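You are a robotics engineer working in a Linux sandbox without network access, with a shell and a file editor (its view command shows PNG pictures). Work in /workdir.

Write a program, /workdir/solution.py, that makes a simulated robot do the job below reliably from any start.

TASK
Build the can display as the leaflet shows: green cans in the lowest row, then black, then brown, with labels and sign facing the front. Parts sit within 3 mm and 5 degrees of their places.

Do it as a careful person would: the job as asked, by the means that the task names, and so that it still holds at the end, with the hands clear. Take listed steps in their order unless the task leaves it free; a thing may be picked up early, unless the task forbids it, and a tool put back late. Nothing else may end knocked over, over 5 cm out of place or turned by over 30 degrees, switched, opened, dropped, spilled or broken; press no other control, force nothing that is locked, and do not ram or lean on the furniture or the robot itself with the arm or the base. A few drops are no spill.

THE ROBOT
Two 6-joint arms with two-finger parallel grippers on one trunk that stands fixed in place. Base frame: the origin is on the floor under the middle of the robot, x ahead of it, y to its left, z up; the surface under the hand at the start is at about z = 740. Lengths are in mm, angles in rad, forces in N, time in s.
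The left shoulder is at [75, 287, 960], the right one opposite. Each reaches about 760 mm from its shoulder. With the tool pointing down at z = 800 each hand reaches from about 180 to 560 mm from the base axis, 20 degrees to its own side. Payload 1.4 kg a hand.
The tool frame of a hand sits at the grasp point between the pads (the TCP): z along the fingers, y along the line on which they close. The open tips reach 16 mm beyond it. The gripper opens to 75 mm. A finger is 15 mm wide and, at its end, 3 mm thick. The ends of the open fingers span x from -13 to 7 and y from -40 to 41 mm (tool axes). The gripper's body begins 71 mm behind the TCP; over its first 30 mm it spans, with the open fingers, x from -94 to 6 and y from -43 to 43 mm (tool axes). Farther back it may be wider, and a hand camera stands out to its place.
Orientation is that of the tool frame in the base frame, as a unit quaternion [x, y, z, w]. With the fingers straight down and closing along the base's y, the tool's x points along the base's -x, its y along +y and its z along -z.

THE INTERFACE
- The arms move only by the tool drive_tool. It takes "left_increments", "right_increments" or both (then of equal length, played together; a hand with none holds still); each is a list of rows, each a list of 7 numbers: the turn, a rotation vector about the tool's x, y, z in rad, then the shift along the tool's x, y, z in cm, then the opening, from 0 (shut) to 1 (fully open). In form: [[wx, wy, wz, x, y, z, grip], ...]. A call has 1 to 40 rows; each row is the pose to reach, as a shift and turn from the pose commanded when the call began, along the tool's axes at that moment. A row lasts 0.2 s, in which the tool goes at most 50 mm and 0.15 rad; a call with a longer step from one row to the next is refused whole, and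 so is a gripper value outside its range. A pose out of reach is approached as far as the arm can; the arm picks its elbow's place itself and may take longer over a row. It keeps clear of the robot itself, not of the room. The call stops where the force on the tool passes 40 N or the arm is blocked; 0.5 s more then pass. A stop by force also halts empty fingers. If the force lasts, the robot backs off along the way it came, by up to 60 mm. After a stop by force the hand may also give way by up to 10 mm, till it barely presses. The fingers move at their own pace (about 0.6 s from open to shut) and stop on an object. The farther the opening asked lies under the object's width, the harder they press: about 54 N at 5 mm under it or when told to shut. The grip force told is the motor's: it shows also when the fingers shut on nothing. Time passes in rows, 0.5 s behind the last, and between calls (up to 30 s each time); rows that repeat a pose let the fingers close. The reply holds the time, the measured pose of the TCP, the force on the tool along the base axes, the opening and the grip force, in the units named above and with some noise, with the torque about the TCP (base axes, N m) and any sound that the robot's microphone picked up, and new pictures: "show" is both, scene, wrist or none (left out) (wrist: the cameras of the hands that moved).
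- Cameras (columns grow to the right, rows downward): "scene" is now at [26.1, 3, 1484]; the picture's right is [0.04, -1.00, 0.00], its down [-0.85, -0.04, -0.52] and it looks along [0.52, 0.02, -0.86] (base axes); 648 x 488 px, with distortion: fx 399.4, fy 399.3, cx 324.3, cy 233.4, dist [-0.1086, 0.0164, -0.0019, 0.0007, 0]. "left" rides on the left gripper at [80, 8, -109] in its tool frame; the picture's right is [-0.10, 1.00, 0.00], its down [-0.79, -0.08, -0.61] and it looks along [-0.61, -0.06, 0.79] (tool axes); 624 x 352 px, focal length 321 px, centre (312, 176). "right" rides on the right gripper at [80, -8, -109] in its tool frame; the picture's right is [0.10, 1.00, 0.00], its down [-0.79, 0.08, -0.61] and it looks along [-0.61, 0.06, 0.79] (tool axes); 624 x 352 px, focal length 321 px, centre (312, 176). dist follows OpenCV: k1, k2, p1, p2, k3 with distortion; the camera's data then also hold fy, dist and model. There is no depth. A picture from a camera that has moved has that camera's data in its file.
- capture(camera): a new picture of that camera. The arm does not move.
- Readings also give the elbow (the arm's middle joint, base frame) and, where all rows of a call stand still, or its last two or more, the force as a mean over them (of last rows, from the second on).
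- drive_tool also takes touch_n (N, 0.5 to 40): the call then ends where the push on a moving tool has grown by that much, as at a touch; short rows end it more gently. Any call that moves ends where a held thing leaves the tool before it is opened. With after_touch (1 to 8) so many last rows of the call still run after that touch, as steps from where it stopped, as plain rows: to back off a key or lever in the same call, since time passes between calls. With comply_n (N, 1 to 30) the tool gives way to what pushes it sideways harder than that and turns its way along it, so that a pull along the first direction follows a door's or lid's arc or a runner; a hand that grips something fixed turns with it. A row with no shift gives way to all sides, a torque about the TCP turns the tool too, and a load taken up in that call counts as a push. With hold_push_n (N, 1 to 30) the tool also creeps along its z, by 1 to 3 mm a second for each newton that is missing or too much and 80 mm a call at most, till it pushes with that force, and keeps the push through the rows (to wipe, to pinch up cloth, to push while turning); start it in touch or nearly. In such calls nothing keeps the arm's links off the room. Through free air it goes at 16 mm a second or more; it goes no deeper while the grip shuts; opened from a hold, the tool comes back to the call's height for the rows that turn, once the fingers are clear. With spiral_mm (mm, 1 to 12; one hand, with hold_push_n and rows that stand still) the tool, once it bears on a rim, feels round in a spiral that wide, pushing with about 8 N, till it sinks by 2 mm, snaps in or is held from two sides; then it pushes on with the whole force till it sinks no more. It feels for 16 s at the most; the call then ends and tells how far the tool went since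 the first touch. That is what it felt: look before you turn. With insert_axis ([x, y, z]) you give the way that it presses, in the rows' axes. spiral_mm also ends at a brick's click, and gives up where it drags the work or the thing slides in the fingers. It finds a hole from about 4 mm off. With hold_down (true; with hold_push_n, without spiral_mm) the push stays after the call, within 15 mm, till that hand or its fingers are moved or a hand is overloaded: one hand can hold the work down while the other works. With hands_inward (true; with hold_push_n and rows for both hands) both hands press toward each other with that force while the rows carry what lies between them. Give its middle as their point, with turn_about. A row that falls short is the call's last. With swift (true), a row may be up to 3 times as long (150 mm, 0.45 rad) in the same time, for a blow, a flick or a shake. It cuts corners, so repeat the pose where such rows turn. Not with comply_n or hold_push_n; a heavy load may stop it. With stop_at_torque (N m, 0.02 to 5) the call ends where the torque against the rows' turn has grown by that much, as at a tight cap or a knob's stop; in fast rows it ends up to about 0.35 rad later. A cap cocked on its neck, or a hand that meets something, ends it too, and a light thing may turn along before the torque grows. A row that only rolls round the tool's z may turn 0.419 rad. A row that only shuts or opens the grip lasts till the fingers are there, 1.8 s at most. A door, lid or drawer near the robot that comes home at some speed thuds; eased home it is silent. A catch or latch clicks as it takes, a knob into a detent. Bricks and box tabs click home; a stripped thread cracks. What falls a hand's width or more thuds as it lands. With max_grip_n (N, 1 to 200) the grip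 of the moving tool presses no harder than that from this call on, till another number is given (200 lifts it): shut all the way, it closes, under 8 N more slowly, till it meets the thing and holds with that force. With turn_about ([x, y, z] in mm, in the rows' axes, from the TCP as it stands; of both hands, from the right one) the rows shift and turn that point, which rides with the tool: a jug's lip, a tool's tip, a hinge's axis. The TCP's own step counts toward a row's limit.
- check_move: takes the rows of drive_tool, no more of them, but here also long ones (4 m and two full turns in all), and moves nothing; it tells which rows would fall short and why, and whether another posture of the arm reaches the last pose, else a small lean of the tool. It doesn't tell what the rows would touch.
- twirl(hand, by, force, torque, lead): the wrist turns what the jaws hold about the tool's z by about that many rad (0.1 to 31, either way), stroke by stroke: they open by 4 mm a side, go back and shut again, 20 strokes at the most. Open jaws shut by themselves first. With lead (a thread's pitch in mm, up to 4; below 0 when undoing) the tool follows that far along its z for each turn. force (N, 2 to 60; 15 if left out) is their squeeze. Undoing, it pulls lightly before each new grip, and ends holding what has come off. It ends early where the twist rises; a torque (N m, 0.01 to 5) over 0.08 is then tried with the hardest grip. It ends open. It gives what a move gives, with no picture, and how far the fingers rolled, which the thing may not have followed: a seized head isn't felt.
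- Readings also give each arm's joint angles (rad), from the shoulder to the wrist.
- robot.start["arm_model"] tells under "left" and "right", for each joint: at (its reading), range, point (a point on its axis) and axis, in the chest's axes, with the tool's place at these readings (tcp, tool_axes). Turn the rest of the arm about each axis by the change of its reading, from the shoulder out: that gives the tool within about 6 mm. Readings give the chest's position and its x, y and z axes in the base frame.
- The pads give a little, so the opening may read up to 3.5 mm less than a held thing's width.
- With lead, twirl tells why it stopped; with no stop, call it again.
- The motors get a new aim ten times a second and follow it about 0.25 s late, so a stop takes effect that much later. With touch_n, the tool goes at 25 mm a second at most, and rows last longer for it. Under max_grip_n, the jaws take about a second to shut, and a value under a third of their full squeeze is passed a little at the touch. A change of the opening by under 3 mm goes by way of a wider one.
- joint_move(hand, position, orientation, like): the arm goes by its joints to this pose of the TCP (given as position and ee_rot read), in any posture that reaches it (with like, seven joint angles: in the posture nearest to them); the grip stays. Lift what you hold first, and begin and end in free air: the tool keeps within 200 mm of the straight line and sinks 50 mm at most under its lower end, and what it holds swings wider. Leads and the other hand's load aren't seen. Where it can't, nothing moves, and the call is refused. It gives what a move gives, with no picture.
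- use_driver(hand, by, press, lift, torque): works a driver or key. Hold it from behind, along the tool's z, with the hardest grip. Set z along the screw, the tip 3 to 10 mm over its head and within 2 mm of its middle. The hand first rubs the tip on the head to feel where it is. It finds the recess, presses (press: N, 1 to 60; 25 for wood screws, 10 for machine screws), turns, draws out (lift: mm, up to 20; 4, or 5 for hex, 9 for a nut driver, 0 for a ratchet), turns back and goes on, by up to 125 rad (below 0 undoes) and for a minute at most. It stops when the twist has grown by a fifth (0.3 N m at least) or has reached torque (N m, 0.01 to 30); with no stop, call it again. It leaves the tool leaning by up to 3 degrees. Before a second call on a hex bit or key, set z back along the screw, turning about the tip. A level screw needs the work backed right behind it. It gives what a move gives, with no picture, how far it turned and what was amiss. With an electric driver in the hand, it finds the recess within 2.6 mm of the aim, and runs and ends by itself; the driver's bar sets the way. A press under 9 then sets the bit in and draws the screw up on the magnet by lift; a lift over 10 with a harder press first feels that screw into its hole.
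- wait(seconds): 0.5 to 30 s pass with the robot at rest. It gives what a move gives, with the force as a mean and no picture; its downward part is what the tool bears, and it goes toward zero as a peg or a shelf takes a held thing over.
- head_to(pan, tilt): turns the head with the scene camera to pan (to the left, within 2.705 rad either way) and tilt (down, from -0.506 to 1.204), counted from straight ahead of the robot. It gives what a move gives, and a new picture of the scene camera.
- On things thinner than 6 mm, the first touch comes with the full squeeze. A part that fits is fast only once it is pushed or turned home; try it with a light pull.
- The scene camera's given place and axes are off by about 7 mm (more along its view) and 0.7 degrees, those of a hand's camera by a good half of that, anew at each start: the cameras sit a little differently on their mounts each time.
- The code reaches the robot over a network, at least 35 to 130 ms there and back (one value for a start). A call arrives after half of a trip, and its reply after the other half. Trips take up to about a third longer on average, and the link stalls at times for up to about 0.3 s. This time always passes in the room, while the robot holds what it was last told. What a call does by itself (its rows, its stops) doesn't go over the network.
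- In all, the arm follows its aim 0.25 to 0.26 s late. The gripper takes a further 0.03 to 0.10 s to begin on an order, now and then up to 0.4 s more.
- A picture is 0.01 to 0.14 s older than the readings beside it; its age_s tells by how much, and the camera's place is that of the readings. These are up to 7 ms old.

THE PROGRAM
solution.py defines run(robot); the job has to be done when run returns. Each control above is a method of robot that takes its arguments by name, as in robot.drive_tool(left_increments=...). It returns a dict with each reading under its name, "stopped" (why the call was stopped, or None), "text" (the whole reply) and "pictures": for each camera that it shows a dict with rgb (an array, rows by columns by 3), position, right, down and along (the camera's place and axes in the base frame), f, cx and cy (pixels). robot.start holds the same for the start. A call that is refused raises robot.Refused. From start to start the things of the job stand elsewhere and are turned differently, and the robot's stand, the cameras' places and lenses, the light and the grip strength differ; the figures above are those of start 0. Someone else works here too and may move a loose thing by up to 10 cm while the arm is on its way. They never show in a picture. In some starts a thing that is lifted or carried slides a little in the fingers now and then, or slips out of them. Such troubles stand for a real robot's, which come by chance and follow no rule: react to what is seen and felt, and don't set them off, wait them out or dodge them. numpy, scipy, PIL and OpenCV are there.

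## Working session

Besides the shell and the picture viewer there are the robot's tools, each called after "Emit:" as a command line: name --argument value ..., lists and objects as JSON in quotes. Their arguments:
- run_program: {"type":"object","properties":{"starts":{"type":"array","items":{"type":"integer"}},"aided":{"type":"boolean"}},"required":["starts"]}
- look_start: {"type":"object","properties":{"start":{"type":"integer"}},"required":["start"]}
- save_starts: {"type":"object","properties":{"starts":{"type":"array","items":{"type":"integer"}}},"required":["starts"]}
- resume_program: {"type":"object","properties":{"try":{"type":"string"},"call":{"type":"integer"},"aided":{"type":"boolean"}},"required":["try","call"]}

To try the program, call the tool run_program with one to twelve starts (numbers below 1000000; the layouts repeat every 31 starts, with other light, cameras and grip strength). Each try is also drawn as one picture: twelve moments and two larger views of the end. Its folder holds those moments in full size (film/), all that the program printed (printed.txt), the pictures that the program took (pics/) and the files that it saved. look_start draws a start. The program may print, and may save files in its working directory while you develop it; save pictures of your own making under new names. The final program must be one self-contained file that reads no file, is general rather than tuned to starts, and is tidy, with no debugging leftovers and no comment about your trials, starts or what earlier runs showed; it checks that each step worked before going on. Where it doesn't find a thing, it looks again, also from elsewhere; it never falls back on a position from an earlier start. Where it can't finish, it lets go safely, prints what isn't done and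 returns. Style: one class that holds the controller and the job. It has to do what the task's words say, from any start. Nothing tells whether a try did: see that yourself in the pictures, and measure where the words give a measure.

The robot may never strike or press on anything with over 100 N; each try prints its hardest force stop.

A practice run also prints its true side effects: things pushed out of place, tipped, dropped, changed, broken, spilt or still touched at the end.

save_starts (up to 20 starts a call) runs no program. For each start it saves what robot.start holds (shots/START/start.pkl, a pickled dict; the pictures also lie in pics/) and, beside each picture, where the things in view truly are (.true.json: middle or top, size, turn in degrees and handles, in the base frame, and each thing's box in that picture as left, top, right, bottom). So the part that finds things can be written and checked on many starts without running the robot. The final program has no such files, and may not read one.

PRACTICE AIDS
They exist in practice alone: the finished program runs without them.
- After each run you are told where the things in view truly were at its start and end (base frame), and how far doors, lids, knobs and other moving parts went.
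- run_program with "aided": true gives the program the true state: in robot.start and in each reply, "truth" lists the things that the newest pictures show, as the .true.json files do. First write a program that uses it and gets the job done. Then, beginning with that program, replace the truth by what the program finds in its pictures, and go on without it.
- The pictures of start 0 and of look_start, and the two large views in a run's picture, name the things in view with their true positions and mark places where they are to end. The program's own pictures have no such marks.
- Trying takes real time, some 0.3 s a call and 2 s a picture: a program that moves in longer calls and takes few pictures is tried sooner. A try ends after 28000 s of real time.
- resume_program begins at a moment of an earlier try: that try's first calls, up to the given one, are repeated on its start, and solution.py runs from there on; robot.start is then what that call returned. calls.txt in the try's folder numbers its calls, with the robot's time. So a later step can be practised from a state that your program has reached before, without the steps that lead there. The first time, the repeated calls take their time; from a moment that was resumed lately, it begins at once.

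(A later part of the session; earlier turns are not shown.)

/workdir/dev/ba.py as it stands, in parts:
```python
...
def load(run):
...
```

```bash
cd /workdir && cat src/c_shapes.py src/d_vision.py
```

```text
# ------------------------------------------------------------------ the parts
# A part's origin is the middle of its underside. Its front is -y; a side's low step is at -x.

BASE_TOP, SLOT_X, SLOT_HALF, SLOT_DEPTH = 25.0, 115.0, 105.5, 15.0
STEPS = ((-75.0, 28.0), (-13.0, 58.0), (49.0, 88.0))
POST_X, POST_TOP, POST_NOTCH, SIGN_NOTCH = 93.0, 175.0, 15.0, 8.0
SHELF_TOP, WELL_DEPTH = 12.0, 6.0
WELLS = {'long row': (-75.0, 0.0, 75.0), 'short row': (-40.0, 40.0)}
CAN_RADIUS, CAN_TOP = 26.5, 56.0
ROW_COLOURS = ('green', 'black', 'brown')
STANDING = spin(X, np.pi / 2)
NONE = np.zeros(3)


def edge(a, b, faces, darker=NONE, step=4.0):
    """Samples of an edge: point, direction, the normals of its two faces, and the darker way."""
    a, b = np.array(a, float), np.array(b, float)
    count = max(1, round(norm(b - a) / step))
    samples = np.tile(np.array([a, unit(b - a), *faces, darker], float), (count, 1, 1))
    samples[:, 0] += np.outer((np.arange(count) + 0.5) / count, b - a)
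    return samples


def ring(x, z, radius, count, darker=0.0):
    """The rim of a round hole in a level face."""
    out = spin(Z, np.arange(count) * 2 * np.pi / count)[:, :3, X]
    return np.stack([(x, 0, z) + radius * out, np.cross(EZ, out), EZ + 0 * out, -out, -darker * out], axis=1)


def rectangle(x0, x1, y0, y1):
    return [(x0, y0), (x1, y0), (x1, y1), (x0, y1)]


def sides_of(outline):
    corners = np.c_[outline, np.zeros(len(outline))]
    ends = np.roll(corners, -1, axis=0)
    normals = unit(np.cross(ends - corners, EZ))
    return zip(corners, ends, normals, np.roll(normals, 1, axis=0))


def prism(outline, low, high, step=4.0):
    edges = []
    for a, b, normal, before in sides_of(outline):
        edges += [edge(a + high * EZ, b + high * EZ, (EZ, normal), step=step),
                  edge(a + low * EZ, b + low * EZ, (-EZ, normal), step=step),
                  edge(a + low * EZ, a + high * EZ, (before, normal), step=step)]
    return np.vstack(edges)


def dark_patch(outline, height):
    return np.vstack([edge(a + height * EZ, b + height * EZ, (EZ, NONE), -normal)
                      for a, b, normal, _ in sides_of(outline)])


def make_shape(kind, edges, boxes, kg, **more):
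    """Boxes are (low corner, high corner); marks are points of the print on the front."""
    boxes = np.array(boxes, float)
    corners = np.array([corner for box in boxes for corner in product(*box.T)])
    shape = Record(kind=kind, edges=edges, boxes=boxes, kg=kg, pegs=(), marks=None, round=False,
                   hull=np.vstack([corners, edges[::4, 0]]), symmetric=False, pale=False)
    vars(shape).update(more)
    return shape


def front_marks(half, y, heights):
    return np.array([(x, y, z) for x in np.linspace(-half, half, 21) for z in heights])


def base_shape():
    slots = [dark_patch(rectangle(x - 5, x + 5, -SLOT_HALF, SLOT_HALF), BASE_TOP) for x in (-SLOT_X, SLOT_X)]
    edges = np.vstack([prism(rectangle(-135, 135, -120, 120), 0, BASE_TOP, 5), *slots])
    return make_shape('base', edges, [((-135, -120, 0), (135, 120, BASE_TOP))], 1.0,
                      marks=front_marks(85, -120, (8, 12.5, 17)), symmetric=True)


def side_shape():
    outline = [(-105, 0), (105, 0), (105, 175), (96.25, 175), (96.25, 160), (89.75, 160), (89.75, 175),
               (81, 175), (81, 88), (19, 88), (19, 58), (-43, 58), (-43, 28), (-105, 28)]
    boxes = [((x, -4.5, 0), (105, 4.5, z)) for x, z in ((-105, 28), (-43, 58), (19, 88), (81, 175))]
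    shape = make_shape('side', prism(outline, -4.5, 4.5, 3.5) @ STANDING[:3, :3].T, boxes, 0.08,
                       pegs=[(x, z, 16.3, 3.8) for x, z in STEPS], pale=True)
    shape.hull = np.vstack([shape.hull, [(x, 0, z + 16.3) for x, z in STEPS]])
    return shape


def shelf_shape(kind):
    edges = [prism(rectangle(-128, 128, -30, 30), 0, SHELF_TOP, 5)]
    edges += [ring(x, SHELF_TOP, 27.3, 36) for x in WELLS[kind]]
    edges += [ring(x, SHELF_TOP, 4.1, 10, darker=1.0) for x in (-SLOT_X, SLOT_X)]
    return make_shape(kind, np.vstack(edges), [((-128, -30, 0), (128, 30, SHELF_TOP))], 0.09, symmetric=True)


def sign_shape():
    outline = [(-128, 0), (-120.5, 0), (-120.5, 8), (-109.5, 8), (-109.5, 0), (109.5, 0), (109.5, 8),
               (120.5, 8), (120.5, 0), (128, 0), (128, 60), (-128, 60)]
    edges = np.vstack([prism(outline, -2.5, 2.5, 3.5), dark_patch(rectangle(-104.5, 104.5, 9.5, 53.5), 2.5)])
    return make_shape('sign', edges @ STANDING[:3, :3].T, [((-128, -2.5, 0), (128, 2.5, 60))], 0.05,
                      marks=front_marks(95, -2.5, (15, 22, 48)), symmetric=True, pale=True)


def can_shape():
    rim = ring(0, CAN_TOP - 1, CAN_RADIUS, 40)
    box = ((-CAN_RADIUS, -CAN_RADIUS, 0), (CAN_RADIUS, CAN_RADIUS, CAN_TOP))
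    hull = np.vstack([rim[::3, 0] * (1, 1, 0) + z * EZ for z in (0, CAN_TOP / 2, CAN_TOP)])
    return make_shape('can', rim, [box], 0.13, round=True, hull=hull)


def finger_edges(opening):
    """The outline of both fingers in the tool's frame, as the hand's own camera sees it."""
    edges = []
    for side in (1, -1):
        for a, b, darker in (((5, -0.15, TIP), (-5.6, -0.15, TIP), -EZ),
                             ((-5.6, -0.15, TIP), (-42.8, 1, -30), EY),
                             ((8.5, 1.3, TIP), (9, 6.2, -13.8), -EY),
                             ((9, 6.2, -13.8), (9.3, 21, -50), -EY)):
            a, b = (np.array([a, b]) + EY * opening / 2) * (1, side, 1)
            edges.append(edge(a, b, (EX, NONE), darker * (1, side, 1), 2.0))
    return np.vstack(edges)


def outline_from(shape, eye):
    """A shape's edges, with the outlines of its round pieces as they lie for this eye."""
    if shape.round:
        toward = unit(eye * (1, 1, 0))
        graze = np.arccos(min(1.0, CAN_RADIUS / max(norm(eye[:2]), 1)))
        out = -shape.edges[:, 3]
        facing = out @ toward > np.cos(graze)
        arcs = []
        for keep, radius, z in ((~facing, 26.5, 55.3), (facing, 26.2, 53.0), (facing, 26.3, 0.8)):
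            arc = shape.edges[keep].copy()
            arc[:, 0] = out[keep] * radius + z * EZ
            arc[:, 2:4] = unit(eye - arc[:, 0])[:, None] * [[1], [0]]
            arcs.append(arc)
        if graze > 0.2:
            for way in apply(spin(Z, np.array([graze, -graze])), [toward])[:, 0]:
                arcs.append(edge(26.2 * way + 4 * EZ, 26.2 * way + 51 * EZ, (toward, NONE), step=3.5))
        return np.vstack(arcs)
    edges = [shape.edges]
    for x, z, height, radius in shape.pegs:
        toward = unit((eye - (x, 0, 0)) * (1, 1, 0))
        for way in (np.cross(EZ, toward), np.cross(toward, EZ)):
            foot = (x, 0, z) + radius * way
            edges.append(edge(foot + 2 * EZ, foot + (height - radius) * EZ, (toward, NONE), step=3.0))
    return np.vstack(edges)


SHAPES = {shape.kind: shape for shape in (
    base_shape(), side_shape(), shelf_shape('long row'), shelf_shape('short row'), sign_shape(), can_shape())}


# ------------------------------------------------------------------ solids: what is in the way

def solids_of(boxes, t, is_round=False):
    """Each solid is (pose of its middle, half sizes, whether it is a cylinder)."""
    return [(t @ shift(*(low + high) / 2), (high - low) / 2, is_round) for low, high in np.array(boxes, float)]


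def distances(points, solids):
    """The signed distance from each point to the nearest of the solids, up to 200 mm."""
    cloud = points.reshape(-1, 3)
    nearest = np.full(len(cloud), 200.0)
    for t, half, is_round in solids:
        local = np.abs((cloud - t[:3, 3]) @ t[:3, :3])
        beyond = local - half
        if is_round:
            beyond[:, X], beyond[:, Y] = np.hypot(local[:, X], local[:, Y]) - half[X], -1e3
        worst = np.maximum(np.maximum(beyond[:, X], beyond[:, Y]), beyond[:, Z])
        near = np.flatnonzero(worst < nearest)
        exact = norm(np.maximum(beyond[near], 0)) + np.minimum(worst[near], 0)
        nearest[near] = np.minimum(nearest[near], exact)
    return nearest.reshape(points.shape[:-1])


def behind_solids(eye, points, solids, grow):
    """Whether the solids, grown by so much, hide each point from the eye."""
    hidden = np.zeros(len(points), bool)
    for t, half, is_round in solids:
        start, way = (points - t[:3, 3]) @ t[:3, :3], (eye - points) @ t[:3, :3] + 1e-9
        a, b = (-half - grow - start) / way, (half + grow - start) / way
        enter, leave = np.minimum(a, b), np.maximum(a, b)
        if is_round:
            speed = (way[:, :2] ** 2).sum(axis=1)
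            middle = -(start * way)[:, :2].sum(axis=1) / speed
            chord = middle ** 2 - ((start[:, :2] ** 2).sum(axis=1) - (half[X] + grow) ** 2) / speed
            chord = np.sqrt(np.maximum(chord, 0))
            enter[:, X], leave[:, X] = middle - chord, middle + chord
        hidden |= np.maximum(enter.max(axis=1), 0) < np.minimum(leave.min(axis=1), 1)
    return hidden


def behind_balls(eye, points, centres, radii):
    rays, to_ball = points - eye, centres - eye
    length = norm(rays)[:, None]
    along = rays @ to_ball.T / length
    return (((to_ball ** 2).sum(axis=1) - along ** 2 < radii ** 2) & (along > 0) & (along < length)).any(axis=1)


# ------------------------------------------------------------------ pictures

ORIENTATIONS = 8
EDGE_NOISE = 0.4


def make_view(picture):
    """A picture without distortion, its lens, and the camera's pose as the robot tells it."""
    image = picture['rgb'].astype(np.float32)
    focal = np.array([picture['f'], picture.get('fy', picture['f'])], float)
    centre = np.array([picture['cx'], picture['cy']]) - 0.5
    mask = np.ones(image.shape[:2], np.uint8)
    if picture.get('dist') is not None:
        lens = np.array([[focal[0], 0, centre[0]], [0, focal[1], centre[1]], [0, 0, 1]])
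        wider, centre = lens + [[0, 0, 30], [0, 0, 30], [0, 0, 0]], centre + 30
        maps = cv2.initUndistortRectifyMap(lens, np.array(picture['dist'], float), None, wider,
                                           (image.shape[1] + 60, image.shape[0] + 60), cv2.CV_32FC1)
        image = np.maximum(cv2.remap(image, *maps, cv2.INTER_CUBIC, borderMode=cv2.BORDER_REPLICATE), 0)
        mask = cv2.remap(mask, *maps, cv2.INTER_NEAREST)
    axes = Rotation.from_matrix(np.transpose([picture[key] for key in ('right', 'down', 'along')]))
    mask = cv2.erode(mask, np.ones((7, 7)), borderValue=0)
    return Record(image=image, mask=mask, focal=focal, centre=centre, maps={},
                  told=pose(picture['position'], axes.as_matrix()))


def project(view, points):
    """Pixels of points that are given in the camera's frame."""
    return points[..., :2] / np.maximum(points[..., 2:], 1) * view.focal + view.centre


def in_picture(view, points):
    pixels = np.round(project(view, points))
    height, width = view.mask.shape
    columns, rows = (np.clip(pixels[..., i], 0, size - 1).astype(int) for i, size in enumerate((width, height)))
    return (view.mask[rows, columns] > 0) & (points[..., Z] > 25)


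def colours_at(view, pixels):
    grid = pixels.reshape(len(pixels), -1, 2).astype(np.float32)
    colours = cv2.remap(view.image, grid, None, cv2.INTER_CUBIC, borderMode=cv2.BORDER_REPLICATE)
    return colours.reshape(pixels.shape[:-1] + (3,))


def mask_own_hand(view, mount, opening):
    """Blanks the fingers and the palm in the picture of the hand's own camera."""
    palm = [(x, y, -69) for x in (-100, 9) for y in (-58, 58)]
    tip = [(9, 0, TIP), (9, 1.5, TIP), (-6, 0, TIP), (9, 6.5, -14), (-30, 0, -14), (9, 0, -14)]
    root = [(9, 0, -14), (9, 6.5, -14), (-30, 0, -14), (9.5, 29, -69), (-75, 0, -69), (9.5, 0, -69)]
    pieces = [(np.array(piece) + EY * opening / 2) * (1, side, 1) for piece in (tip, root) for side in (1, -1)]
    for piece in pieces + [palm]:
        hull = cv2.convexHull(np.round(project(view, apply(inverse(mount), piece))).astype(np.int32))
        cv2.fillConvexPoly(view.mask, hull, 0)
        cv2.polylines(view.mask, [hull], True, 0, 9)


def edge_maps(image, mask, blur):
    """For each orientation, how much more edge there is near a pixel than round about."""
    smooth = cv2.GaussianBlur(np.log(image + 20), (0, 0), 0.8)
    dx, dy = cv2.Sobel(smooth, -1, 1, 0) / 8, cv2.Sobel(smooth, -1, 0, 1) / 8
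    xx, xy, yy = (np.einsum('ijk,ijk->ij', a, b) for a, b in ((dx, dx), (dx, dy), (dy, dy)))
    maps = []
    for angle in np.arange(ORIENTATIONS) * np.pi / ORIENTATIONS:
        c, s = np.float32(np.cos(angle)), np.float32(np.sin(angle))
        across = np.maximum(c * c * xx + 2 * c * s * xy + s * s * yy, 0)
        strength = np.clip((np.sqrt(across) - np.sqrt(np.maximum(xx + yy - across, 0))) / 0.06, 0, 1) * mask
        maps.append(cv2.GaussianBlur(strength, (0, 0), blur) - cv2.blur(strength, (int(4 * blur) * 2 + 1,) * 2))
    return np.array(maps)


def rim_maps(image, mask, blur):
    """For each direction, how much a pale face ends that way near a pixel."""
    pale = cv2.GaussianBlur(np.log(image[..., 2] + 20), (0, 0), 0.6)
    dx, dy = cv2.Sobel(pale, -1, 1, 0) / 8, cv2.Sobel(pale, -1, 0, 1) / 8
    maps = []
    for angle in np.arange(2 * ORIENTATIONS) * np.pi / ORIENTATIONS:
        c, s = np.float32(np.cos(angle)), np.float32(np.sin(angle))
        maps.append(cv2.GaussianBlur(np.tanh(-(c * dx + s * dy) / 0.2) * mask, (0, 0), blur / 2))
    return np.array(maps)


def orientation_of(normals, count=ORIENTATIONS):
    return np.round(np.arctan2(normals[..., 1], normals[..., 0]) / np.pi * ORIENTATIONS).astype(int) % count


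def edge_pixels(view, edges, t):
    """Where edge samples fall in the picture: pixels, normals, and the pixels' rates per nudge of t."""
    points = apply(t, edges[:, 0])
    lens = np.zeros((len(edges), 2, 3))
    lens[:, 0, 0] = lens[:, 1, 1] = 1
    lens[:, :, 2] = -points[:, :2] / points[:, 2:]
    lens = lens * view.focal[:, None] / points[:, 2, None, None] @ t[:3, :3]
    along = unit(np.einsum('nij,nj->ni', lens, edges[:, 1]))
    rates = np.concatenate([lens, np.cross(edges[:, None, 0], lens)], axis=2)
    return project(view, points), along[:, ::-1] * (-1, 1), rates


def find_edges(view, pixels, normals, darker, reach):
    """How far along each normal the likeliest edge lies, and whether there is one."""
    steps = np.arange(-reach - 1, reach + 1.1, 0.5)
    lines = pixels[:, None] + steps[:, None] * normals[:, None]
    along = normals[:, None, ::-1] * (1.5, -1.5)
    before, middle, after = (colours_at(view, lines + k * along) for k in (-1, 0, 1))
    profile = (before + middle + after) / 3
    change = profile[:, 2:] - profile[:, :-2]
    slope = norm(change) / np.sqrt(3)
    centre = slope[:, 1:-1]
    peaks = (centre >= slope[:, :-2]) & (centre > slope[:, 2:]) & (centre > 2.5 + 0.012 * profile[:, 2:-2].mean(axis=2))
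    peaks &= change[:, 1:-1].sum(axis=2) * darker[:, None] <= 0
    peaks &= centre > 0.5 * norm(after - before)[:, 2:-2]
    merit = peaks * np.minimum(centre, 25) * np.exp(-0.5 * (steps[2:-2] / (0.6 * reach)) ** 2)
    rows, best = np.arange(len(pixels)), merit.argmax(axis=1)
    a, b, c = (slope[rows, best + k] for k in range(3))
    return steps[best + 2] + 0.25 * (a - c) / np.minimum(a - 2 * b + c, -1e-6), merit[rows, best] > 0


def refine(view, edges, expected, covariance, guess):
    """Draws a pose onto the picture's edges. Gives it with its information and share of hits."""
    prior, t = inverse(covariance), guess
    for reach in (4.0, 3.0, 2.0, 2.0):
        pixels, normals, rates = edge_pixels(view, edges, t)
        rates = np.einsum('ni,nij->nj', normals, rates)
        darker = (rates[:, :3] * edges[:, 4]).sum(axis=1)
        gaps, found = find_edges(view, pixels, normals, darker, reach)
        step, drift = np.zeros(6), offset(expected, t)
        for _ in range(3):
            rest = gaps - rates @ step
            weights = found / (1 + (rest / (0.3 * reach)) ** 2) ** 2 / EDGE_NOISE ** 2 / max(2, len(edges) / 30)
            information, pull = rates.T @ (rates * weights[:, None]), rates.T @ (weights * gaps)
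            step = np.linalg.solve(information + prior, pull - prior @ drift)
        seen = t @ nudge(np.linalg.solve(information + 0.05 * prior, pull - 0.05 * prior @ drift))
        t = t @ nudge(step)
    drift = offset(expected, t)
    share = np.mean(found * np.exp(-0.5 * ((gaps - rates @ step) / 0.7) ** 2))
    return Record(pose=t, seen=seen, information=information, share=share, surprise=drift @ prior @ drift)


def rough_guesses(view, edges, expected, covariance, random):
    """The few poses, out of all that the covariance allows, under which the edges fit best."""
    edges = edges[::len(edges) // 150 + 1]
    pixels, normals, rates = edge_pixels(view, edges, expected)
    root = np.linalg.cholesky(covariance)
    across = np.einsum('ni,nij->nj', normals, rates) @ root
    _, sizes, modes = np.linalg.svd(across / np.sqrt(len(edges)), full_matrices=False)
    if sizes[0] < 0.9:
        return [expected]
    blur = 1.2 if sizes[0] < 6 else 2.4
    if blur not in view.maps:
        view.maps[blur] = edge_maps(view.image, view.mask, blur)
    maps, kinds = view.maps[blur], orientation_of(normals)
    moves = (rates @ root @ modes.T).reshape(-1, 6).T.astype(np.float32)

    def merits(trials):
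        at = (trials.astype(np.float32) @ moves).reshape(len(trials), -1, 2) + (pixels + 0.5).astype(np.float32)
        at = np.clip(at.astype(np.int32), 0, np.array(maps.shape[:0:-1], np.int32) - 1)
        return maps[kinds, at[..., 1], at[..., 0]].mean(axis=1) - 0.002 * (trials ** 2).sum(axis=1)

    count = int(np.clip(12 * np.prod(1 + 1.5 * sizes / blur), 300, 30000))
    trials = random.normal(0, 1.4, (count, 6)) * (sizes > 0.3)
    trials[0] = 0
    trials = trials[np.argsort(-merits(trials))[:24]]
    for scale in (2.0, 1.2, 0.7, 0.4):
        steps = random.normal(size=(len(trials), 30, 6)) * np.minimum(0.6, scale * blur / (sizes + 1e-6)) * (sizes > 0.3)
        steps[:, 0] = 0
        near = trials[:, None] + steps
        trials = near[np.arange(len(near)), merits(near.reshape(-1, 6)).reshape(len(near), -1).argmax(axis=1)]
    chosen = []
    for trial in trials[np.argsort(-merits(trials))]:
        if len(chosen) < 4 and all(norm((trial - other) * sizes) > 2 for other in chosen):
            chosen.append(trial)
    return [expected @ nudge(root @ modes.T @ trial) for trial in chosen]


def match(view, edges, expected, covariance, random):
    """The best fit of the edges near the expected pose; 'lead' is its margin over another fit."""
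    fits = [refine(view, edges, expected, covariance, guess)
            for guess in rough_guesses(view, edges, expected, covariance, random)]
    for fit in fits:
        fit.merit = fit.share - 0.006 * fit.surprise
    best = max(fits, key=lambda fit: fit.merit)
    pixels, normals, _ = edge_pixels(view, edges, best.pose)
    best.lead = 1.0
    for fit in fits:
        apart = ((project(view, apply(fit.pose, edges[:, 0])) - pixels) * normals).sum(axis=1)
        if np.sqrt(np.mean(apart ** 2)) > 2:
            best.lead = min(best.lead, best.merit - fit.merit)
    return best


def from_above(view, camera, height, low, high, step):
    """The picture laid out on a level plane: columns go along x, rows along y. Also its mask."""
    to_camera = inverse(camera)
    lens = np.array([[view.focal[0], 0, view.centre[0]], [0, view.focal[1], view.centre[1]], [0, 0, 1]])
    warp = lens @ np.c_[to_camera[:3, :2] * step, apply(to_camera, (*low, height))]
    size = tuple(int(n) for n in (np.asarray(high) - low) / step)
    image, mask = (cv2.warpPerspective(layer, warp, size, flags=cv2.WARP_INVERSE_MAP | cv2.INTER_LINEAR)
                   for layer in (view.image, view.mask))
    depth = warp[2, 0] * np.arange(size[0]) + warp[2, 1] * np.arange(size[1])[:, None] + warp[2, 2]
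    return image, cv2.erode(mask * (depth > 25), np.ones((3, 3)))


def candidates(view, camera, shape, floor, low, high, count):
    """The likeliest upright poses of a shape whose middle lies in a rectangle, by its top edges."""
    step, rim = 2.5, 72
    edges = shape.edges[(shape.edges[:, 2:4, Z].max(axis=1) > 0.9) & (np.abs(shape.edges[:, 1, Z]) < 0.1)]
    edges = np.vstack([edges[::len(edges) // 160 + 1]] + [
        edge((x + way * radius, -2, z + height / 2), (x + way * radius, 2, z + height / 2), (EZ, -way * EX), step=0.5)
        for x, z, height, radius in shape.pegs for way in (1, -1)])
    kinds = orientation_of(edges[:, 1])
    weights = np.bincount(kinds)[kinds] ** -0.6
    low = np.array(low, float)
    make_maps = rim_maps if shape.pale else edge_maps
    maps = {z: make_maps(*from_above(view, camera, floor + z, low - rim * step, np.add(high, rim * step), step), 1.2)
            for z in set(np.round(edges[:, 0, Z]))}
    rows, columns = (size - 2 * rim for size in next(iter(maps.values())).shape[1:])
    yaws = [0.0] if shape.round else np.arange(0, 180 if shape.symmetric else 360, 2.5) * RAD
    merit, best_yaw = np.full((rows, columns), -1e3, np.float32), np.zeros((rows, columns))
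    for yaw in yaws:
        turned = edges @ spin(Z, yaw)[:3, :3].T
        total = np.zeros_like(merit)
        cells = np.round(turned[:, 0, :2] / step).astype(int) + rim
        kinds = orientation_of(turned[:, 2] + turned[:, 3], 2 * ORIENTATIONS)
        for (x, y), z, kind, weight in zip(cells, np.round(edges[:, 0, Z]), kinds, weights / weights.sum()):
            total += np.float32(weight) * maps[z][kind % len(maps[z]), y:y + rows, x:x + columns]
        best_yaw[total > merit] = yaw
        merit = np.maximum(merit, total)
    ys, xs = np.nonzero(merit == cv2.dilate(merit, np.ones((7, 7))))
    order = np.argsort(-merit[ys, xs])[:count]
    return [(flat(*(low + step * np.array([x, y])), best_yaw[y, x], floor), merit[y, x])
            for y, x in zip(ys[order], xs[order])]
```

```bash
cd /workdir && cat src/e_est.py; cat dev/h.py dev/r1.py dev/sub.py
```

```text
# ------------------------------------------------------------------ the robot at work

STOCK = {'base': 1, 'long row': 2, 'short row': 1, 'side': 2, 'sign': 1, 'can': 8}
REST_FLOOR = TABLE + 8
FREE = 1e4
# Per arm: the place of its root; zero, flex, sag and play of its joints; its camera's mount; the remainder.
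ARM_DOUBT = np.array([spread(18, 1.0), [0.03, 0.03, 0.04, 0.08, 0.06, 0.06], [0.15] * 3 + [0.4] * 3,
                      [0.002] * 3 + [0.02] * 3, [0.003] * 6, spread((3, 3, 4.5), 0.3), spread(0.7, 0.17)])
ROOT, ERRORS, MOUNT, SLACK = 0, slice(1, 5), 5, 6


class DisplayBuilder:
    """Keeps a picture of the world, moves the arms in it and builds the display."""

    def __init__(self, robot):
        self.robot = robot
        self.random = np.random.default_rng(0)
        self.state, self.covariance = np.zeros(0), np.zeros((0, 0))
        self.head = Record(name='scene', slot=self.allot(spread((6, 6, 9), 0.6)))
        self.left, self.right = self.hands = [self.make_hand(name) for name in ('left', 'right')]
        self.parts = []
        self.rest = []
        self.room = solids_of([((150, -900, 0), (1000, 900, TABLE + 180))], shift())
        self.take_readings(robot.start)

    def make_hand(self, name):
        start = self.robot.start
        arm = arm_geometry(start, name)
        joints = np.array(start[name + '_joint angles'])[JOINTS]
        return Record(name=name, arm=arm, slot=self.allot(ARM_DOUBT.ravel()), joints=joints, aim=joints,
                      command=shift(*arm.root) @ link_frames(arm, joints)[6], mount=None, grip=FULL_OPENING,
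                      way=np.zeros(6, int), lags=FRICTION_LAG.copy(), side=1 if name == 'left' else -1)

    # ---- what is believed about arms, cameras and parts

    def allot(self, doubt):
        first = len(self.state)
        self.state = np.concatenate([self.state, np.zeros(len(doubt))])
        self.covariance = np.pad(self.covariance, (0, len(doubt)))
        self.covariance[first:, first:] = np.diag(np.square(doubt))
        return np.arange(first, len(self.state))

    def errors(self, hand):
        return self.state[hand.slot].reshape(-1, 6)

    def true_joints(self, hand):
        terms = error_terms(hand.arm, hand.joints, hand.joints - hand.aim)
        return hand.joints + (terms * self.errors(hand)[ERRORS]).sum(axis=0)

    def root(self, hand):
        return shift(*hand.arm.root) @ nudge(self.errors(hand)[ROOT])

    def links(self, hand, joints):
        frames = self.root(hand) @ link_frames(hand.arm, joints)
        frames[..., 6, :, :] = frames[..., 6, :, :] @ nudge(self.errors(hand)[SLACK])
        return frames

    def frame(self, thing):
        """The true pose of a hand, a view or a part, and its nudge per change of the state."""
        rates = np.zeros((6, len(self.state)))
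        if thing is None:
            return shift(), rates
        if hasattr(thing, 'arm'):
            frames = self.links(thing, self.true_joints(thing))
            tool = frames[6]
            axes, pivots = joint_axes(thing.arm, frames)
            twists = np.c_[np.cross(axes, tool[:3, 3] - pivots) @ tool[:3, :3], axes @ tool[:3, :3]].T
            terms = error_terms(thing.arm, thing.joints, thing.joints - thing.aim)
            rates[:, thing.slot] = np.hstack([adjoint(inverse(tool) @ self.root(thing)),
                                              *(twists * term for term in terms), np.zeros((6, 6)), np.eye(6)])
            return tool, rates
        local = thing.pose @ nudge(self.state[thing.slot])
        outer, rates = self.frame(thing.parent)
        rates = adjoint(inverse(local)) @ rates
        rates[:, thing.slot] += np.eye(6)
        return outer @ local, rates

    def where(self, thing):
        return self.frame(thing)[0]

    def relation(self, viewer, thing):
        """The pose of a thing as seen from another, and its nudge per change of the state."""
        (a, a_rates), (b, b_rates) = self.frame(viewer), self.frame(thing)
        seen = inverse(a) @ b
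        return seen, b_rates - adjoint(inverse(seen)) @ a_rates

    def doubt(self, viewer, thing):
        rates = self.relation(viewer, thing)[1]
        return rates @ self.covariance @ rates.T

    def fuse(self, viewer, thing, seen, information):
        """Takes in a measured pose of a thing: one iterated Kalman update."""
        total = np.zeros(len(self.state))
        for _ in range(3):
            expected, rates = self.relation(viewer, thing)
            cross = self.covariance @ rates.T
            gain = cross @ np.linalg.solve(np.eye(6) + information @ rates @ cross, information)
            step = gain @ (offset(expected, seen) + rates @ total) - total
            self.state, total = self.state + step, total + step
        self.covariance = self.covariance - gain @ cross.T
        self.covariance = (self.covariance + self.covariance.T) / 2
        for part in self.parts:
            part.pose = part.pose @ nudge(self.state[part.slot])
            self.state[part.slot] = 0

    def pin(self, viewer, thing, seen, doubt):
        self.fuse(viewer, thing, seen, np.diag(1 / np.square(doubt)))

    def loosen(self, part, doubt):
        self.covariance[part.slot, part.slot] += np.square(doubt)

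    def restate(self, slot, rates):
        """Lets these numbers of the state stand for this mix of the old ones."""
        self.covariance[slot] = rates @ self.covariance
        self.covariance[:, slot] = self.covariance @ rates.T

    def attach(self, part, parent):
        """Makes a part ride with a hand or another part, or with nothing."""
        part.pose, rates = self.relation(parent, part)
        part.parent = parent
        self.restate(part.slot, rates)

    def put(self, part, parent, t, doubt):
        """Forgets where a part was and takes it to be at t."""
        part.parent, part.pose = parent, t
        self.restate(part.slot, np.zeros((6, len(self.state))))
        self.loosen(part, doubt)

    def turn_belief(self, part, angle):
        """Turns what is believed of a part about its own upright axis."""
        part.pose = part.pose @ spin(Z, angle)
        self.restate(part.slot, adjoint(spin(Z, -angle)) @ np.eye(len(self.state))[part.slot])

    def take_readings(self, reply):
        for hand in self.hands:
            joints = np.array(reply[hand.name + '_joint angles'])[JOINTS]
            if reply.get('stopped'):
                hand.command = shift(*hand.arm.root) @ link_frames(hand.arm, joints)[6]
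                hand.aim = joints
            kept, slack = np.exp(-norm(joints - hand.joints) / 0.6), hand.slot[-6:]
            self.state[slack] *= kept
            self.restate(slack, kept * np.eye(len(self.state))[slack])
            self.covariance[slack, slack] += (1 - kept ** 2) * ARM_DOUBT[SLACK] ** 2
            hand.joints, hand.opening = joints, reply[hand.name + '_grip_width']

    def of_kind(self, *kinds):
        return [part for part in self.parts if part.shape.kind in kinds]

    def solids(self, parts):
        return [solid for part in parts for solid in solids_of(part.shape.boxes, self.where(part), part.shape.round)]

    def balls(self, hand):
        return arm_balls(self.links(hand, self.true_joints(hand)), hand.opening)

    # ---- seeing

    def picture(self, camera):
        """A new view from the head or a hand."""
        view = make_view(self.robot.capture(camera=camera.name)['pictures'][camera.name])
        if camera is self.head:
            view.parent, view.pose, view.slot = None, view.told, camera.slot
            return view
        first = camera.mount is None
        if first:
            camera.mount = inverse(shift(*camera.arm.root) @ link_frames(camera.arm, camera.joints)[6]) @ view.told
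        view.parent, view.pose, view.slot = camera, camera.mount, camera.slot.reshape(-1, 6)[MOUNT]
        if camera.opening > FULL_OPENING - 3 and np.trace(self.doubt(camera, view)[:3, :3]) > 0.5:
            self.match_fingers(view, camera)
        mask_own_hand(view, self.relation(camera, view)[0], camera.opening)
        view.maps.clear()
        return view

    def match_fingers(self, view, hand):
        """Finds how the camera really sits on the hand, from the fingers in its picture."""
        expected = self.relation(view, hand)[0]
        edges = finger_edges(hand.opening)
        edges = edges[project(view, apply(expected, edges[:, 0]))[:, 1] < 255]
        fit = match(view, edges, expected, self.doubt(view, hand), self.random)
        if fit.share > 0.5 and fit.lead > 0.05:
            self.take_fit(view, hand, fit)

    def take_fit(self, view, thing, fit):
        floor = np.diag(spread(0.1 + norm(fit.pose[:3, 3]) / 1500, 0.1) ** 2)
        self.fuse(view, thing, fit.seen, fit.information @ inverse(np.eye(6) + floor @ fit.information))

    def unhidden(self, view, camera, points, part=None):
        """Which points of the room this view shows. The part that they lie on hides none of them."""
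        shown = in_picture(view, apply(inverse(camera), points))
        if shown.any():
            eye, rest = camera[:3, 3], points[shown]
            if not hasattr(view, 'solids'):
                view.solids = [(other, self.solids([other])) for other in self.parts if not other.lost]
                view.balls = [self.balls(hand) for hand in self.hands if hand is not view.parent]
            solids = self.rest + [solid for other, own in view.solids if other is not part for solid in own]
            hidden = behind_solids(eye, rest, solids, -0.3)
            for centres, radii in view.balls:
                hidden |= behind_balls(eye, rest, centres, radii + 5)
            shown[shown] = ~hidden
        return shown

    def visible_edges(self, view, camera, shape, t, part=None):
        eye = apply(inverse(t), camera[:3, 3])
        edges = outline_from(shape, eye)
        rays = unit(eye - edges[:, 0])
        facing = np.einsum('nkj,nj->nk', edges[:, 2:4], rays).max(axis=1) > 0.08
        edges = edges[facing & (np.abs((edges[:, 1] * rays).sum(axis=1)) < 0.95)]
        edges = edges[self.unhidden(view, camera, apply(t, edges[:, 0]), part)]
        if shape.round:
            return edges
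        return edges[~behind_solids(eye, edges[:, 0], solids_of(shape.boxes[:3] if shape.pegs else shape.boxes, shift()), -0.6)]

    def fit_part(self, view, part):
        """The fit of a part in a view, or None if too little of it is in sight."""
        camera, t = self.where(view), self.where(part)
        edges = self.visible_edges(view, camera, part.shape, t, part)
        if len(edges) < 25:
            return None
        doubt = self.doubt(view, part) + np.diag(spread(0.3, 0.1) ** 2)
        fit = match(view, edges, inverse(camera) @ t, doubt, self.random)
        moved = norm(project(view, apply(fit.pose, edges[:, 0])) - project(view, apply(inverse(camera) @ t, edges[:, 0])))
        if moved.mean() > 6:
            edges = self.visible_edges(view, t @ inverse(fit.pose), part.shape, t, part)
            if len(edges) < 25:
                return None
            again = refine(view, edges, inverse(camera) @ t, doubt, fit.pose)
            vars(fit).update(vars(again))
        fit.count = len(edges)
        fit.good = fit.share > 0.5 and fit.lead > 0.06 and fit.surprise < 30
        return fit

    def look(self, camera):
        """Takes a picture and brings every part in it up to date. Gives the view."""
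        view = self.picture(camera)
        eye = self.where(view)
        waiting = [(len(self.visible_edges(view, eye, part.shape, self.where(part), part)), i)
                   for i, part in enumerate(self.parts) if not part.lost]
        waiting = [self.parts[i] for count, i in sorted(waiting, reverse=True) if count >= 25]
        view.seen, view.missed = [], []
        for _ in range(2):
            before, view.missed = len(view.seen), []
            for part in waiting:
                fit = self.fit_part(view, part)
                if fit and fit.good:
                    self.take_fit(view, part, fit)
                    view.seen.append(part.number)
                elif fit and fit.share < 0.4:
                    view.missed.append(part.number)
            waiting = [part for part in waiting if part.number not in view.seen]
            if len(view.seen) == before:
                break
        for number in view.seen:
            self.read_print(view, self.parts[number])
        return view

    def read_print(self, view, part):
        pass

    def search(self, view, shape, floor, low, high, most, part=None):
        """Fits of a shape, upright on this floor, in places that no other part takes. The best come first."""
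        camera = self.where(view)
        taken = self.solids([other for other in self.parts if other is not part and not other.lost])
        doubt = np.diag(spread((3, 3, 5), (0.5, 0.5, 2)) ** 2)
        fits = []
        for t, merit in candidates(view, camera, shape, floor, low, high, 6 + 2 * most):
            edges = self.visible_edges(view, camera, shape, t, part)
            if len(edges) >= (30 if shape.round else 60) and np.mean(distances(apply(t, shape.hull), taken) < 0) < 0.1:
                fits.append(match(view, edges, inverse(camera) @ t, doubt, self.random))
                fits[-1].place, fits[-1].merit = t, merit
        return sorted((fit for fit in fits if fit.share > 0.4), key=lambda fit: -fit.merit - 0.3 * fit.share)

    def discover(self, view):
        """Adds the parts that this view shows and that were not known yet."""
        for kind, count in STOCK.items():
            shape, wanted = SHAPES[kind], count - len(self.of_kind(kind))
            floor = REST_FLOOR if kind in ('side', 'sign') else TABLE
            for fit in self.search(view, shape, floor, (180, -620), (800, 620), wanted) if wanted else []:
                overlap = np.mean(distances(apply(fit.place, shape.hull), self.solids(self.parts)) < 2)
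                if len(self.of_kind(kind)) < count and overlap < 0.1:
                    part = Record(number=len(self.parts), shape=shape, parent=None, pose=fit.place, lost=False,
                                  slot=self.allot(self.standing_doubt(shape, 30, 5)), place=None, front=0.0,
                                  tones=[], label=np.zeros(360), share=fit.share)
                    self.parts.append(part)
                    self.take_fit(view, part, fit)
        vars(view).pop('solids', None)

    @staticmethod
    def standing_doubt(shape, mm, degrees):
        lean = {'side': (1.5, 0.1), 'sign': (3.0, 0.1)}.get(shape.kind, (0.03, 0.03))
        return spread((mm, mm, 0.2), (*lean, degrees))
import glob,pickle,sys,time,cv2,numpy as np
exec(''.join(open(f).read() for f in sorted(glob.glob('/workdir/src/*.py'))))
np.set_printoptions(precision=2,suppress=True,linewidth=200)
NAMES={'display base':'base','stepped side':'side','three-well shelf':'long row','two-well shelf':'short row','header sign':'sign'}
def truth_parts(T):
    return [(NAMES.get(t['name'],'can'),flat(*t['centre'][:2],t['yaw']*RAD,t['foot_top_z'][0]),t['name']) for t in T if t['name'] in NAMES or 'slim' in t['name']]
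def compare(b,T):
    o=[]
    for p in b.parts:
        w=b.where(p); c=[t for k,t,n in truth_parts(T) if k==p.shape.kind]
        t=min(c,key=lambda t:norm(t[:3,3]-w[:3,3])); o.append('%s%d(%.0f,%.0f,%.0f)'%(p.shape.kind[:2],p.number,*(w-t)[:2,3],0 if p.shape.round else wrap(yaw_of(w)-yaw_of(t),np.pi)/RAD))
    return ' '.join(o)
def draw(b,v,s=1.5,parts=None):
    im=cv2.resize(np.clip(v.image*np.where(v.mask,1,.6)[...,None],0,255).astype(np.uint8)[:,:,::-1],None,fx=s,fy=s,interpolation=cv2.INTER_CUBIC); C=b.where(v); vars(v).pop('solids',None)
    for p in b.parts if parts is None else parts:
        if p.lost: continue
        t=b.where(p); e=b.visible_edges(v,C,p.shape,t,p); col=(0,255,0) if p.number in getattr(v,'seen',[]) else (0,0,255) if p.number in getattr(v,'missed',[]) else (255,0,255)
        for u in project(v,apply(inverse(C)@t,e[:,0])): cv2.circle(im,tuple(np.round(((u+.5)*s-.5)*16).astype(int)),11,col,-1,cv2.LINE_AA,4)
    return im[::-1,::-1].copy() if v.parent is not None else im
def montage(ims,cols,out='/workdir/dev/a.png'):
    H=max(i.shape[0] for i in ims);W=max(i.shape[1] for i in ims); ims=[cv2.copyMakeBorder(i,0,H-i.shape[0],0,W-i.shape[1],0) for i in ims]
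    while len(ims)%cols: ims.append(ims[0]*0)
    cv2.imwrite(out,np.vstack([np.hstack(ims[i:i+cols]) for i in range(0,len(ims),cols)]))
exec(open('/workdir/dev/h.py').read())
class Fake:
    def capture(s,camera): return s.r
ALL=pickle.load(open('dev/layouts.pkl','rb')); ims=[]
for run in sys.argv[1:]:
    L=pickle.load(open(f'runs/{run}/log.pkl','rb')); R=Fake(); R.start=L[0]['r']; b=DisplayBuilder(R); T=ALL[int(run.split('start')[1])%31]
    of=b.fit_part; FL=[]
    def fp(v,p):
        f=of(v,p)
        if f: FL.append('%s%d:%s%.2f/%.2f/%.0f'%(p.shape.kind[:2],p.number,'' if f.good else '*',f.share,f.lead,f.surprise))
        return f
    b.fit_part=fp
    for e in L[1:]:
        if not e['r'].get('pictures'): 
            b.take_readings(e['r'])
            continue
        for h in b.hands:
            h.command=pose(*e['cmd'][h.name]); h.aim=solve_arm(h.arm,shift(*-h.arm.root)@h.command)[0]
        R.r=e['r']; t0=time.time(); cam={'scene':b.head,'left':b.left,'right':b.right}[e['h']]; FL.clear()
        v=b.look(cam); t1=time.time()
        if len(b.parts)<15: b.discover(v); print(run,len(b.parts),'%.1fs'%(time.time()-t1),[round(p.share,2).item() for p in b.parts],'\n',compare(b,T))
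        if len(sys.argv)==2: print(e['h'],'%.2fs'%(t1-t0),*FL); ims.append(draw(b,v,1))
        elif e['kind']=='head': ims.append(draw(b,v,.9))
    print('END',compare(b,T))
    for h in b.hands: print(b.errors(h)[0]*[1,1,1,57,57,57],b.errors(h)[1]*1e3,b.errors(h)[5]*[1,1,1,57,57,57])
montage(ims[:12],3 if len(sys.argv)==2 else 3)
def sub(f,a,b,n=1):
    f='/workdir/src/'+f if '/' not in f else f
    s=open(f).read(); assert s.count(a)>=1,(f,a); assert n==0 or s.count(a)==n,(f,a,s.count(a)); open(f,'w').write(s.replace(a,b))
```

View /workdir/start0/pics/000_scene.png

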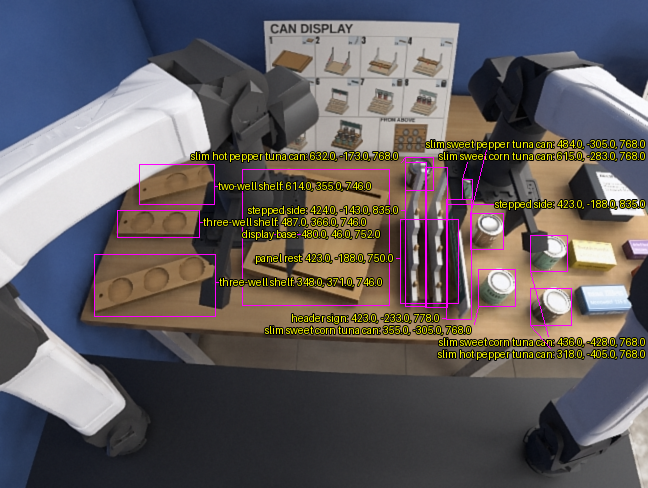

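```bash
cd /workdir && ls; ls runs | head -80; cat dev/lib0.py dev/t4.py; python3 -c "
import pickle
A=pickle.load(open('dev/layouts.pkl','rb'))
for t in A[0]: print(t)
"
```

```text
dev
pics
runs
shots
solution.py
src
start0
002_start1
004_start15
005_start15
005_start9
006_start15
006_start46
007_start15
007_start46
008_start15
009_start15
010_start15
011_start0
011_start12
011_start17
011_start19
011_start2
011_start21
011_start24
011_start28
011_start3
011_start5
011_start8
011_start9
import cv2, pickle, time
def qread(r,h): return np.array(r[h+'_joint angles'])[[0,1,3,4,5,6]]
def pread(r,h): return np.array(r[h+'_position']),Rot.from_quat(r[h+'_ee_rot']).as_matrix()
class Dev:
    def __init__(s,robot):
        s.r=robot; s.arm={h:Arm(robot.start,h) for h in ('left','right')}
        s.cmd={h:pread(robot.start,h) for h in s.arm}; s.grip={h:1. for h in s.arm}; s.log=[]; s.last=robot.start
        s.log.append(dict(kind='start',r=robot.start))
    def rec(s,kind,h,r,**k):
        s.last=r if 'left_position' in r else s.last; s.log.append(dict(kind=kind,h=h,r=r,last={a:b for a,b in s.last.items() if a!='pictures'},cmd=dict(s.cmd),**k))
        if r.get('stopped'): print('STOP',r['stopped'])
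    def jm(s,h,p,R):
        try: r=s.r.joint_move(hand=h,position=list(map(float,p)),orientation=Rot.from_matrix(R).as_quat().tolist())
        except s.r.Refused as e: print('refused',p,e); return False
        s.cmd[h]=(np.array(p,float),R); s.rec('jm',h,r); return True
    def path(s,h,poses,grip=None,**kw):
        p0,R0=s.cmd[h]
        if grip is not None: s.grip[h]=grip
        rows=[list(Rot.from_matrix(R0.T@R).as_rotvec())+list(R0.T@(p-p0)/10)+[s.grip[h]] for p,R in poses]
        r=s.r.drive_tool(**{h+'_increments':[[float(x) for x in row] for row in rows]},**kw)
        s.cmd[h]=poses[-1]; s.rec('drive',h,r); return r
    def lin(s,h,p,R,grip=None,step=30,hold=0,**kw):
        p0,R0=s.cmd[h]; p=np.array(p,float); w=Rot.from_matrix(R0.T@R).as_rotvec()
        n=int(max(1,np.ceil(np.linalg.norm(p-p0)/step),np.ceil(np.linalg.norm(w)/.12)))
        return s.path(h,[(p0+(p-p0)*t,R0@rv(w*t)) for t in list(np.arange(1,n+1)/n)+[1]*hold],grip,**kw)
    def cap(s,c):
        r=s.r.capture(camera=c); s.rec('cap',c,r); return r
    def save(s): pickle.dump(s.log,open('log.pkl','wb'))
D=np.radians
import os
def run(robot):
    np.set_printoptions(precision=0,suppress=True,linewidth=200)
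    print('read ok',os.path.exists('/workdir/dev/layouts.pkl'),os.getcwd(),os.cpu_count())
    d=Dev(robot); rng=np.random.default_rng(1); out=[]
    B=np.array([7,30,17,17,16,17])*1e-3
    for h,s in (('right',-1),('left',1)):
        A=d.arm[h]; R=Rz(-.4*s)@Ry(-.45)@DOWN; p=np.array([400,100*s,1000.])
        d.jm(h,p,R); q0=A.ik(p,R,qread(d.last,h))[0]; d.lin(h,*A.fk(q0))
        def play(Q,tag,qt):
            t=time.time(); r=d.path(h,[A.fk(q) for q in Q],swift=True); p1,R1=pread(r,h); q=A.ik(p1,R1,qread(r,h))[0]
            out.append((h,tag,qt,Q[-1],q,qread(r,h))); return q
        for name,amp,dec,n,rep in (('d1',2.,.8,8,1),('d2',1.6,.85,8,2),('d3',2.5,.85,12,1)):
            E=[]
            for k in range(8):
                qt=q0+rng.normal(0,.03,6); sg=np.array([1,1,-1,1,1,1])
                q=play([qt]+[qt+sg*B*amp*dec**i*(-1)**i for i in range(n) for _ in range(rep)]+[qt],name,qt); E.append(q-qt)
            print(h,name,np.mean(E,0)*1e3,np.std(E,0)*1e4)
        for name,n,dist in (('a2',2,.04),('a5',5,.04),('a3s',3,.015),('a6l',6,.1)):
          for sg in (np.array([1,1,-1,1,1,1]),-np.array([1,1,-1,1,1,1])):
            E=[]
            for k in range(5):
                qt=q0+rng.normal(0,.01,6)
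                q=play([qt+sg*B,qt-sg*(B+dist)/2,qt-sg*(B+dist),qt-sg*(B+dist)]+[qt+sg*(B-dist*(1-i/n)) for i in range(n+1)],name,qt); E.append(q-qt-sg*B)
            print(h,name,np.mean(E,0)*1e3,np.std(E,0)*1e4)
        sg=np.array([1,1,-1,1,1,1]); c=q0+sg*B; play([q0-sg*.04,q0-sg*.04,q0,c],'ramp',c)
        for k in range(14):
            c=c+sg*.003; q=play([c],'ramp',c); print((q-c)*1e3,(q-q0)*1e3)
        r=robot.wait(seconds=3); print('creep',(qread(r,h)-q0)*1e3)
        d.jm(h,[250,450*s,1020],DOWN)
    pickle.dump(out,open('out.pkl','wb'))
{'name': 'display base', 'centre': [480.0, 46.0, 752.0], 'size': [270.0, 240.0, 25.0], 'yaw': 166.0, 'tilt': 0, 'foot_top_z': [740.0, 765.0], 'box': [202, 86, 392, 259]}
{'name': 'stepped side', 'centre': [424.0, -143.0, 835.0], 'size': [210.0, 9.0, 175.0], 'yaw': -1.0, 'tilt': 0, 'foot_top_z': [748.0, 923.0], 'box': [109, 91, 170, 238]}
{'name': 'stepped side', 'centre': [423.0, -188.0, 835.0], 'size': [210.0, 9.0, 175.0], 'yaw': -1.0, 'tilt': 0, 'foot_top_z': [748.0, 923.0], 'box': [73, 92, 137, 312]}
{'name': 'three-well shelf', 'centre': [348.0, 371.0, 746.0], 'size': [256.0, 60.0, 12.0], 'yaw': -68.0, 'tilt': 0, 'foot_top_z': [740.0, 752.0], 'box': [424, 35, 624, 150]}
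{'name': 'slim sweet corn tuna can', 'centre': [355.0, -305.0, 768.0], 'size': [53.0, 53.0, 56.0], 'yaw': -125.0, 'tilt': 0, 'foot_top_z': [740.0, 796.0], 'box': [0, 102, 33, 158]}
{'name': 'slim sweet corn tuna can', 'centre': [436.0, -428.0, 768.0], 'size': [53.0, 53.0, 56.0], 'yaw': -74.0, 'tilt': 0, 'foot_top_z': [740.0, 796.0]}
{'name': 'slim sweet corn tuna can', 'centre': [615.0, -283.0, 768.0], 'size': [53.0, 53.0, 56.0], 'yaw': -31.0, 'tilt': 0, 'foot_top_z': [740.0, 796.0], 'box': [84, 242, 109, 275]}
{'name': 'three-well shelf', 'centre': [487.0, 366.0, 746.0], 'size': [256.0, 60.0, 12.0], 'yaw': -88.0, 'tilt': 0, 'foot_top_z': [740.0, 752.0], 'box': [450, 157, 596, 198]}
{'name': 'slim hot pepper tuna can', 'centre': [318.0, -405.0, 768.0], 'size': [53.0, 53.0, 56.0], 'yaw': -74.0, 'tilt': 0, 'foot_top_z': [740.0, 796.0]}
{'name': 'slim hot pepper tuna can', 'centre': [632.0, -173.0, 768.0], 'size': [53.0, 53.0, 56.0], 'yaw': -38.0, 'tilt': 0, 'foot_top_z': [740.0, 796.0]}
{'name': 'slim hot pepper tuna can', 'centre': [684.0, -373.0, 768.0], 'size': [53.0, 53.0, 56.0], 'yaw': 31.0, 'tilt': 0, 'foot_top_z': [740.0, 796.0], 'box': [55, 261, 92, 302]}
{'name': 'two-well shelf', 'centre': [614.0, 355.0, 746.0], 'size': [256.0, 60.0, 12.0], 'yaw': -70.0, 'tilt': 0, 'foot_top_z': [740.0, 752.0], 'box': [392, 204, 551, 267]}
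{'name': 'slim sweet pepper tuna can', 'centre': [484.0, -305.0, 768.0], 'size': [53.0, 53.0, 56.0], 'yaw': -61.0, 'tilt': 0, 'foot_top_z': [740.0, 796.0], 'box': [26, 179, 79, 228]}
{'name': 'slim sweet pepper tuna can', 'centre': [553.0, -405.0, 768.0], 'size': [53.0, 53.0, 56.0], 'yaw': -110.0, 'tilt': 0, 'foot_top_z': [740.0, 796.0], 'box': [0, 213, 51, 258]}
{'name': 'header sign', 'centre': [423.0, -233.0, 778.0], 'size': [256.0, 5.0, 60.0], 'yaw': 179.0, 'tilt': 0, 'foot_top_z': [748.0, 808.0], 'box': [7, 76, 112, 249]}
{'name': 'panel rest', 'centre': [423.0, -188.0, 750.0], 'size': [120.0, 180.0, 20.0], 'yaw': -91.0, 'tilt': 0, 'foot_top_z': [740.0, 760.0], 'box': [58, 99, 180, 205]}
```

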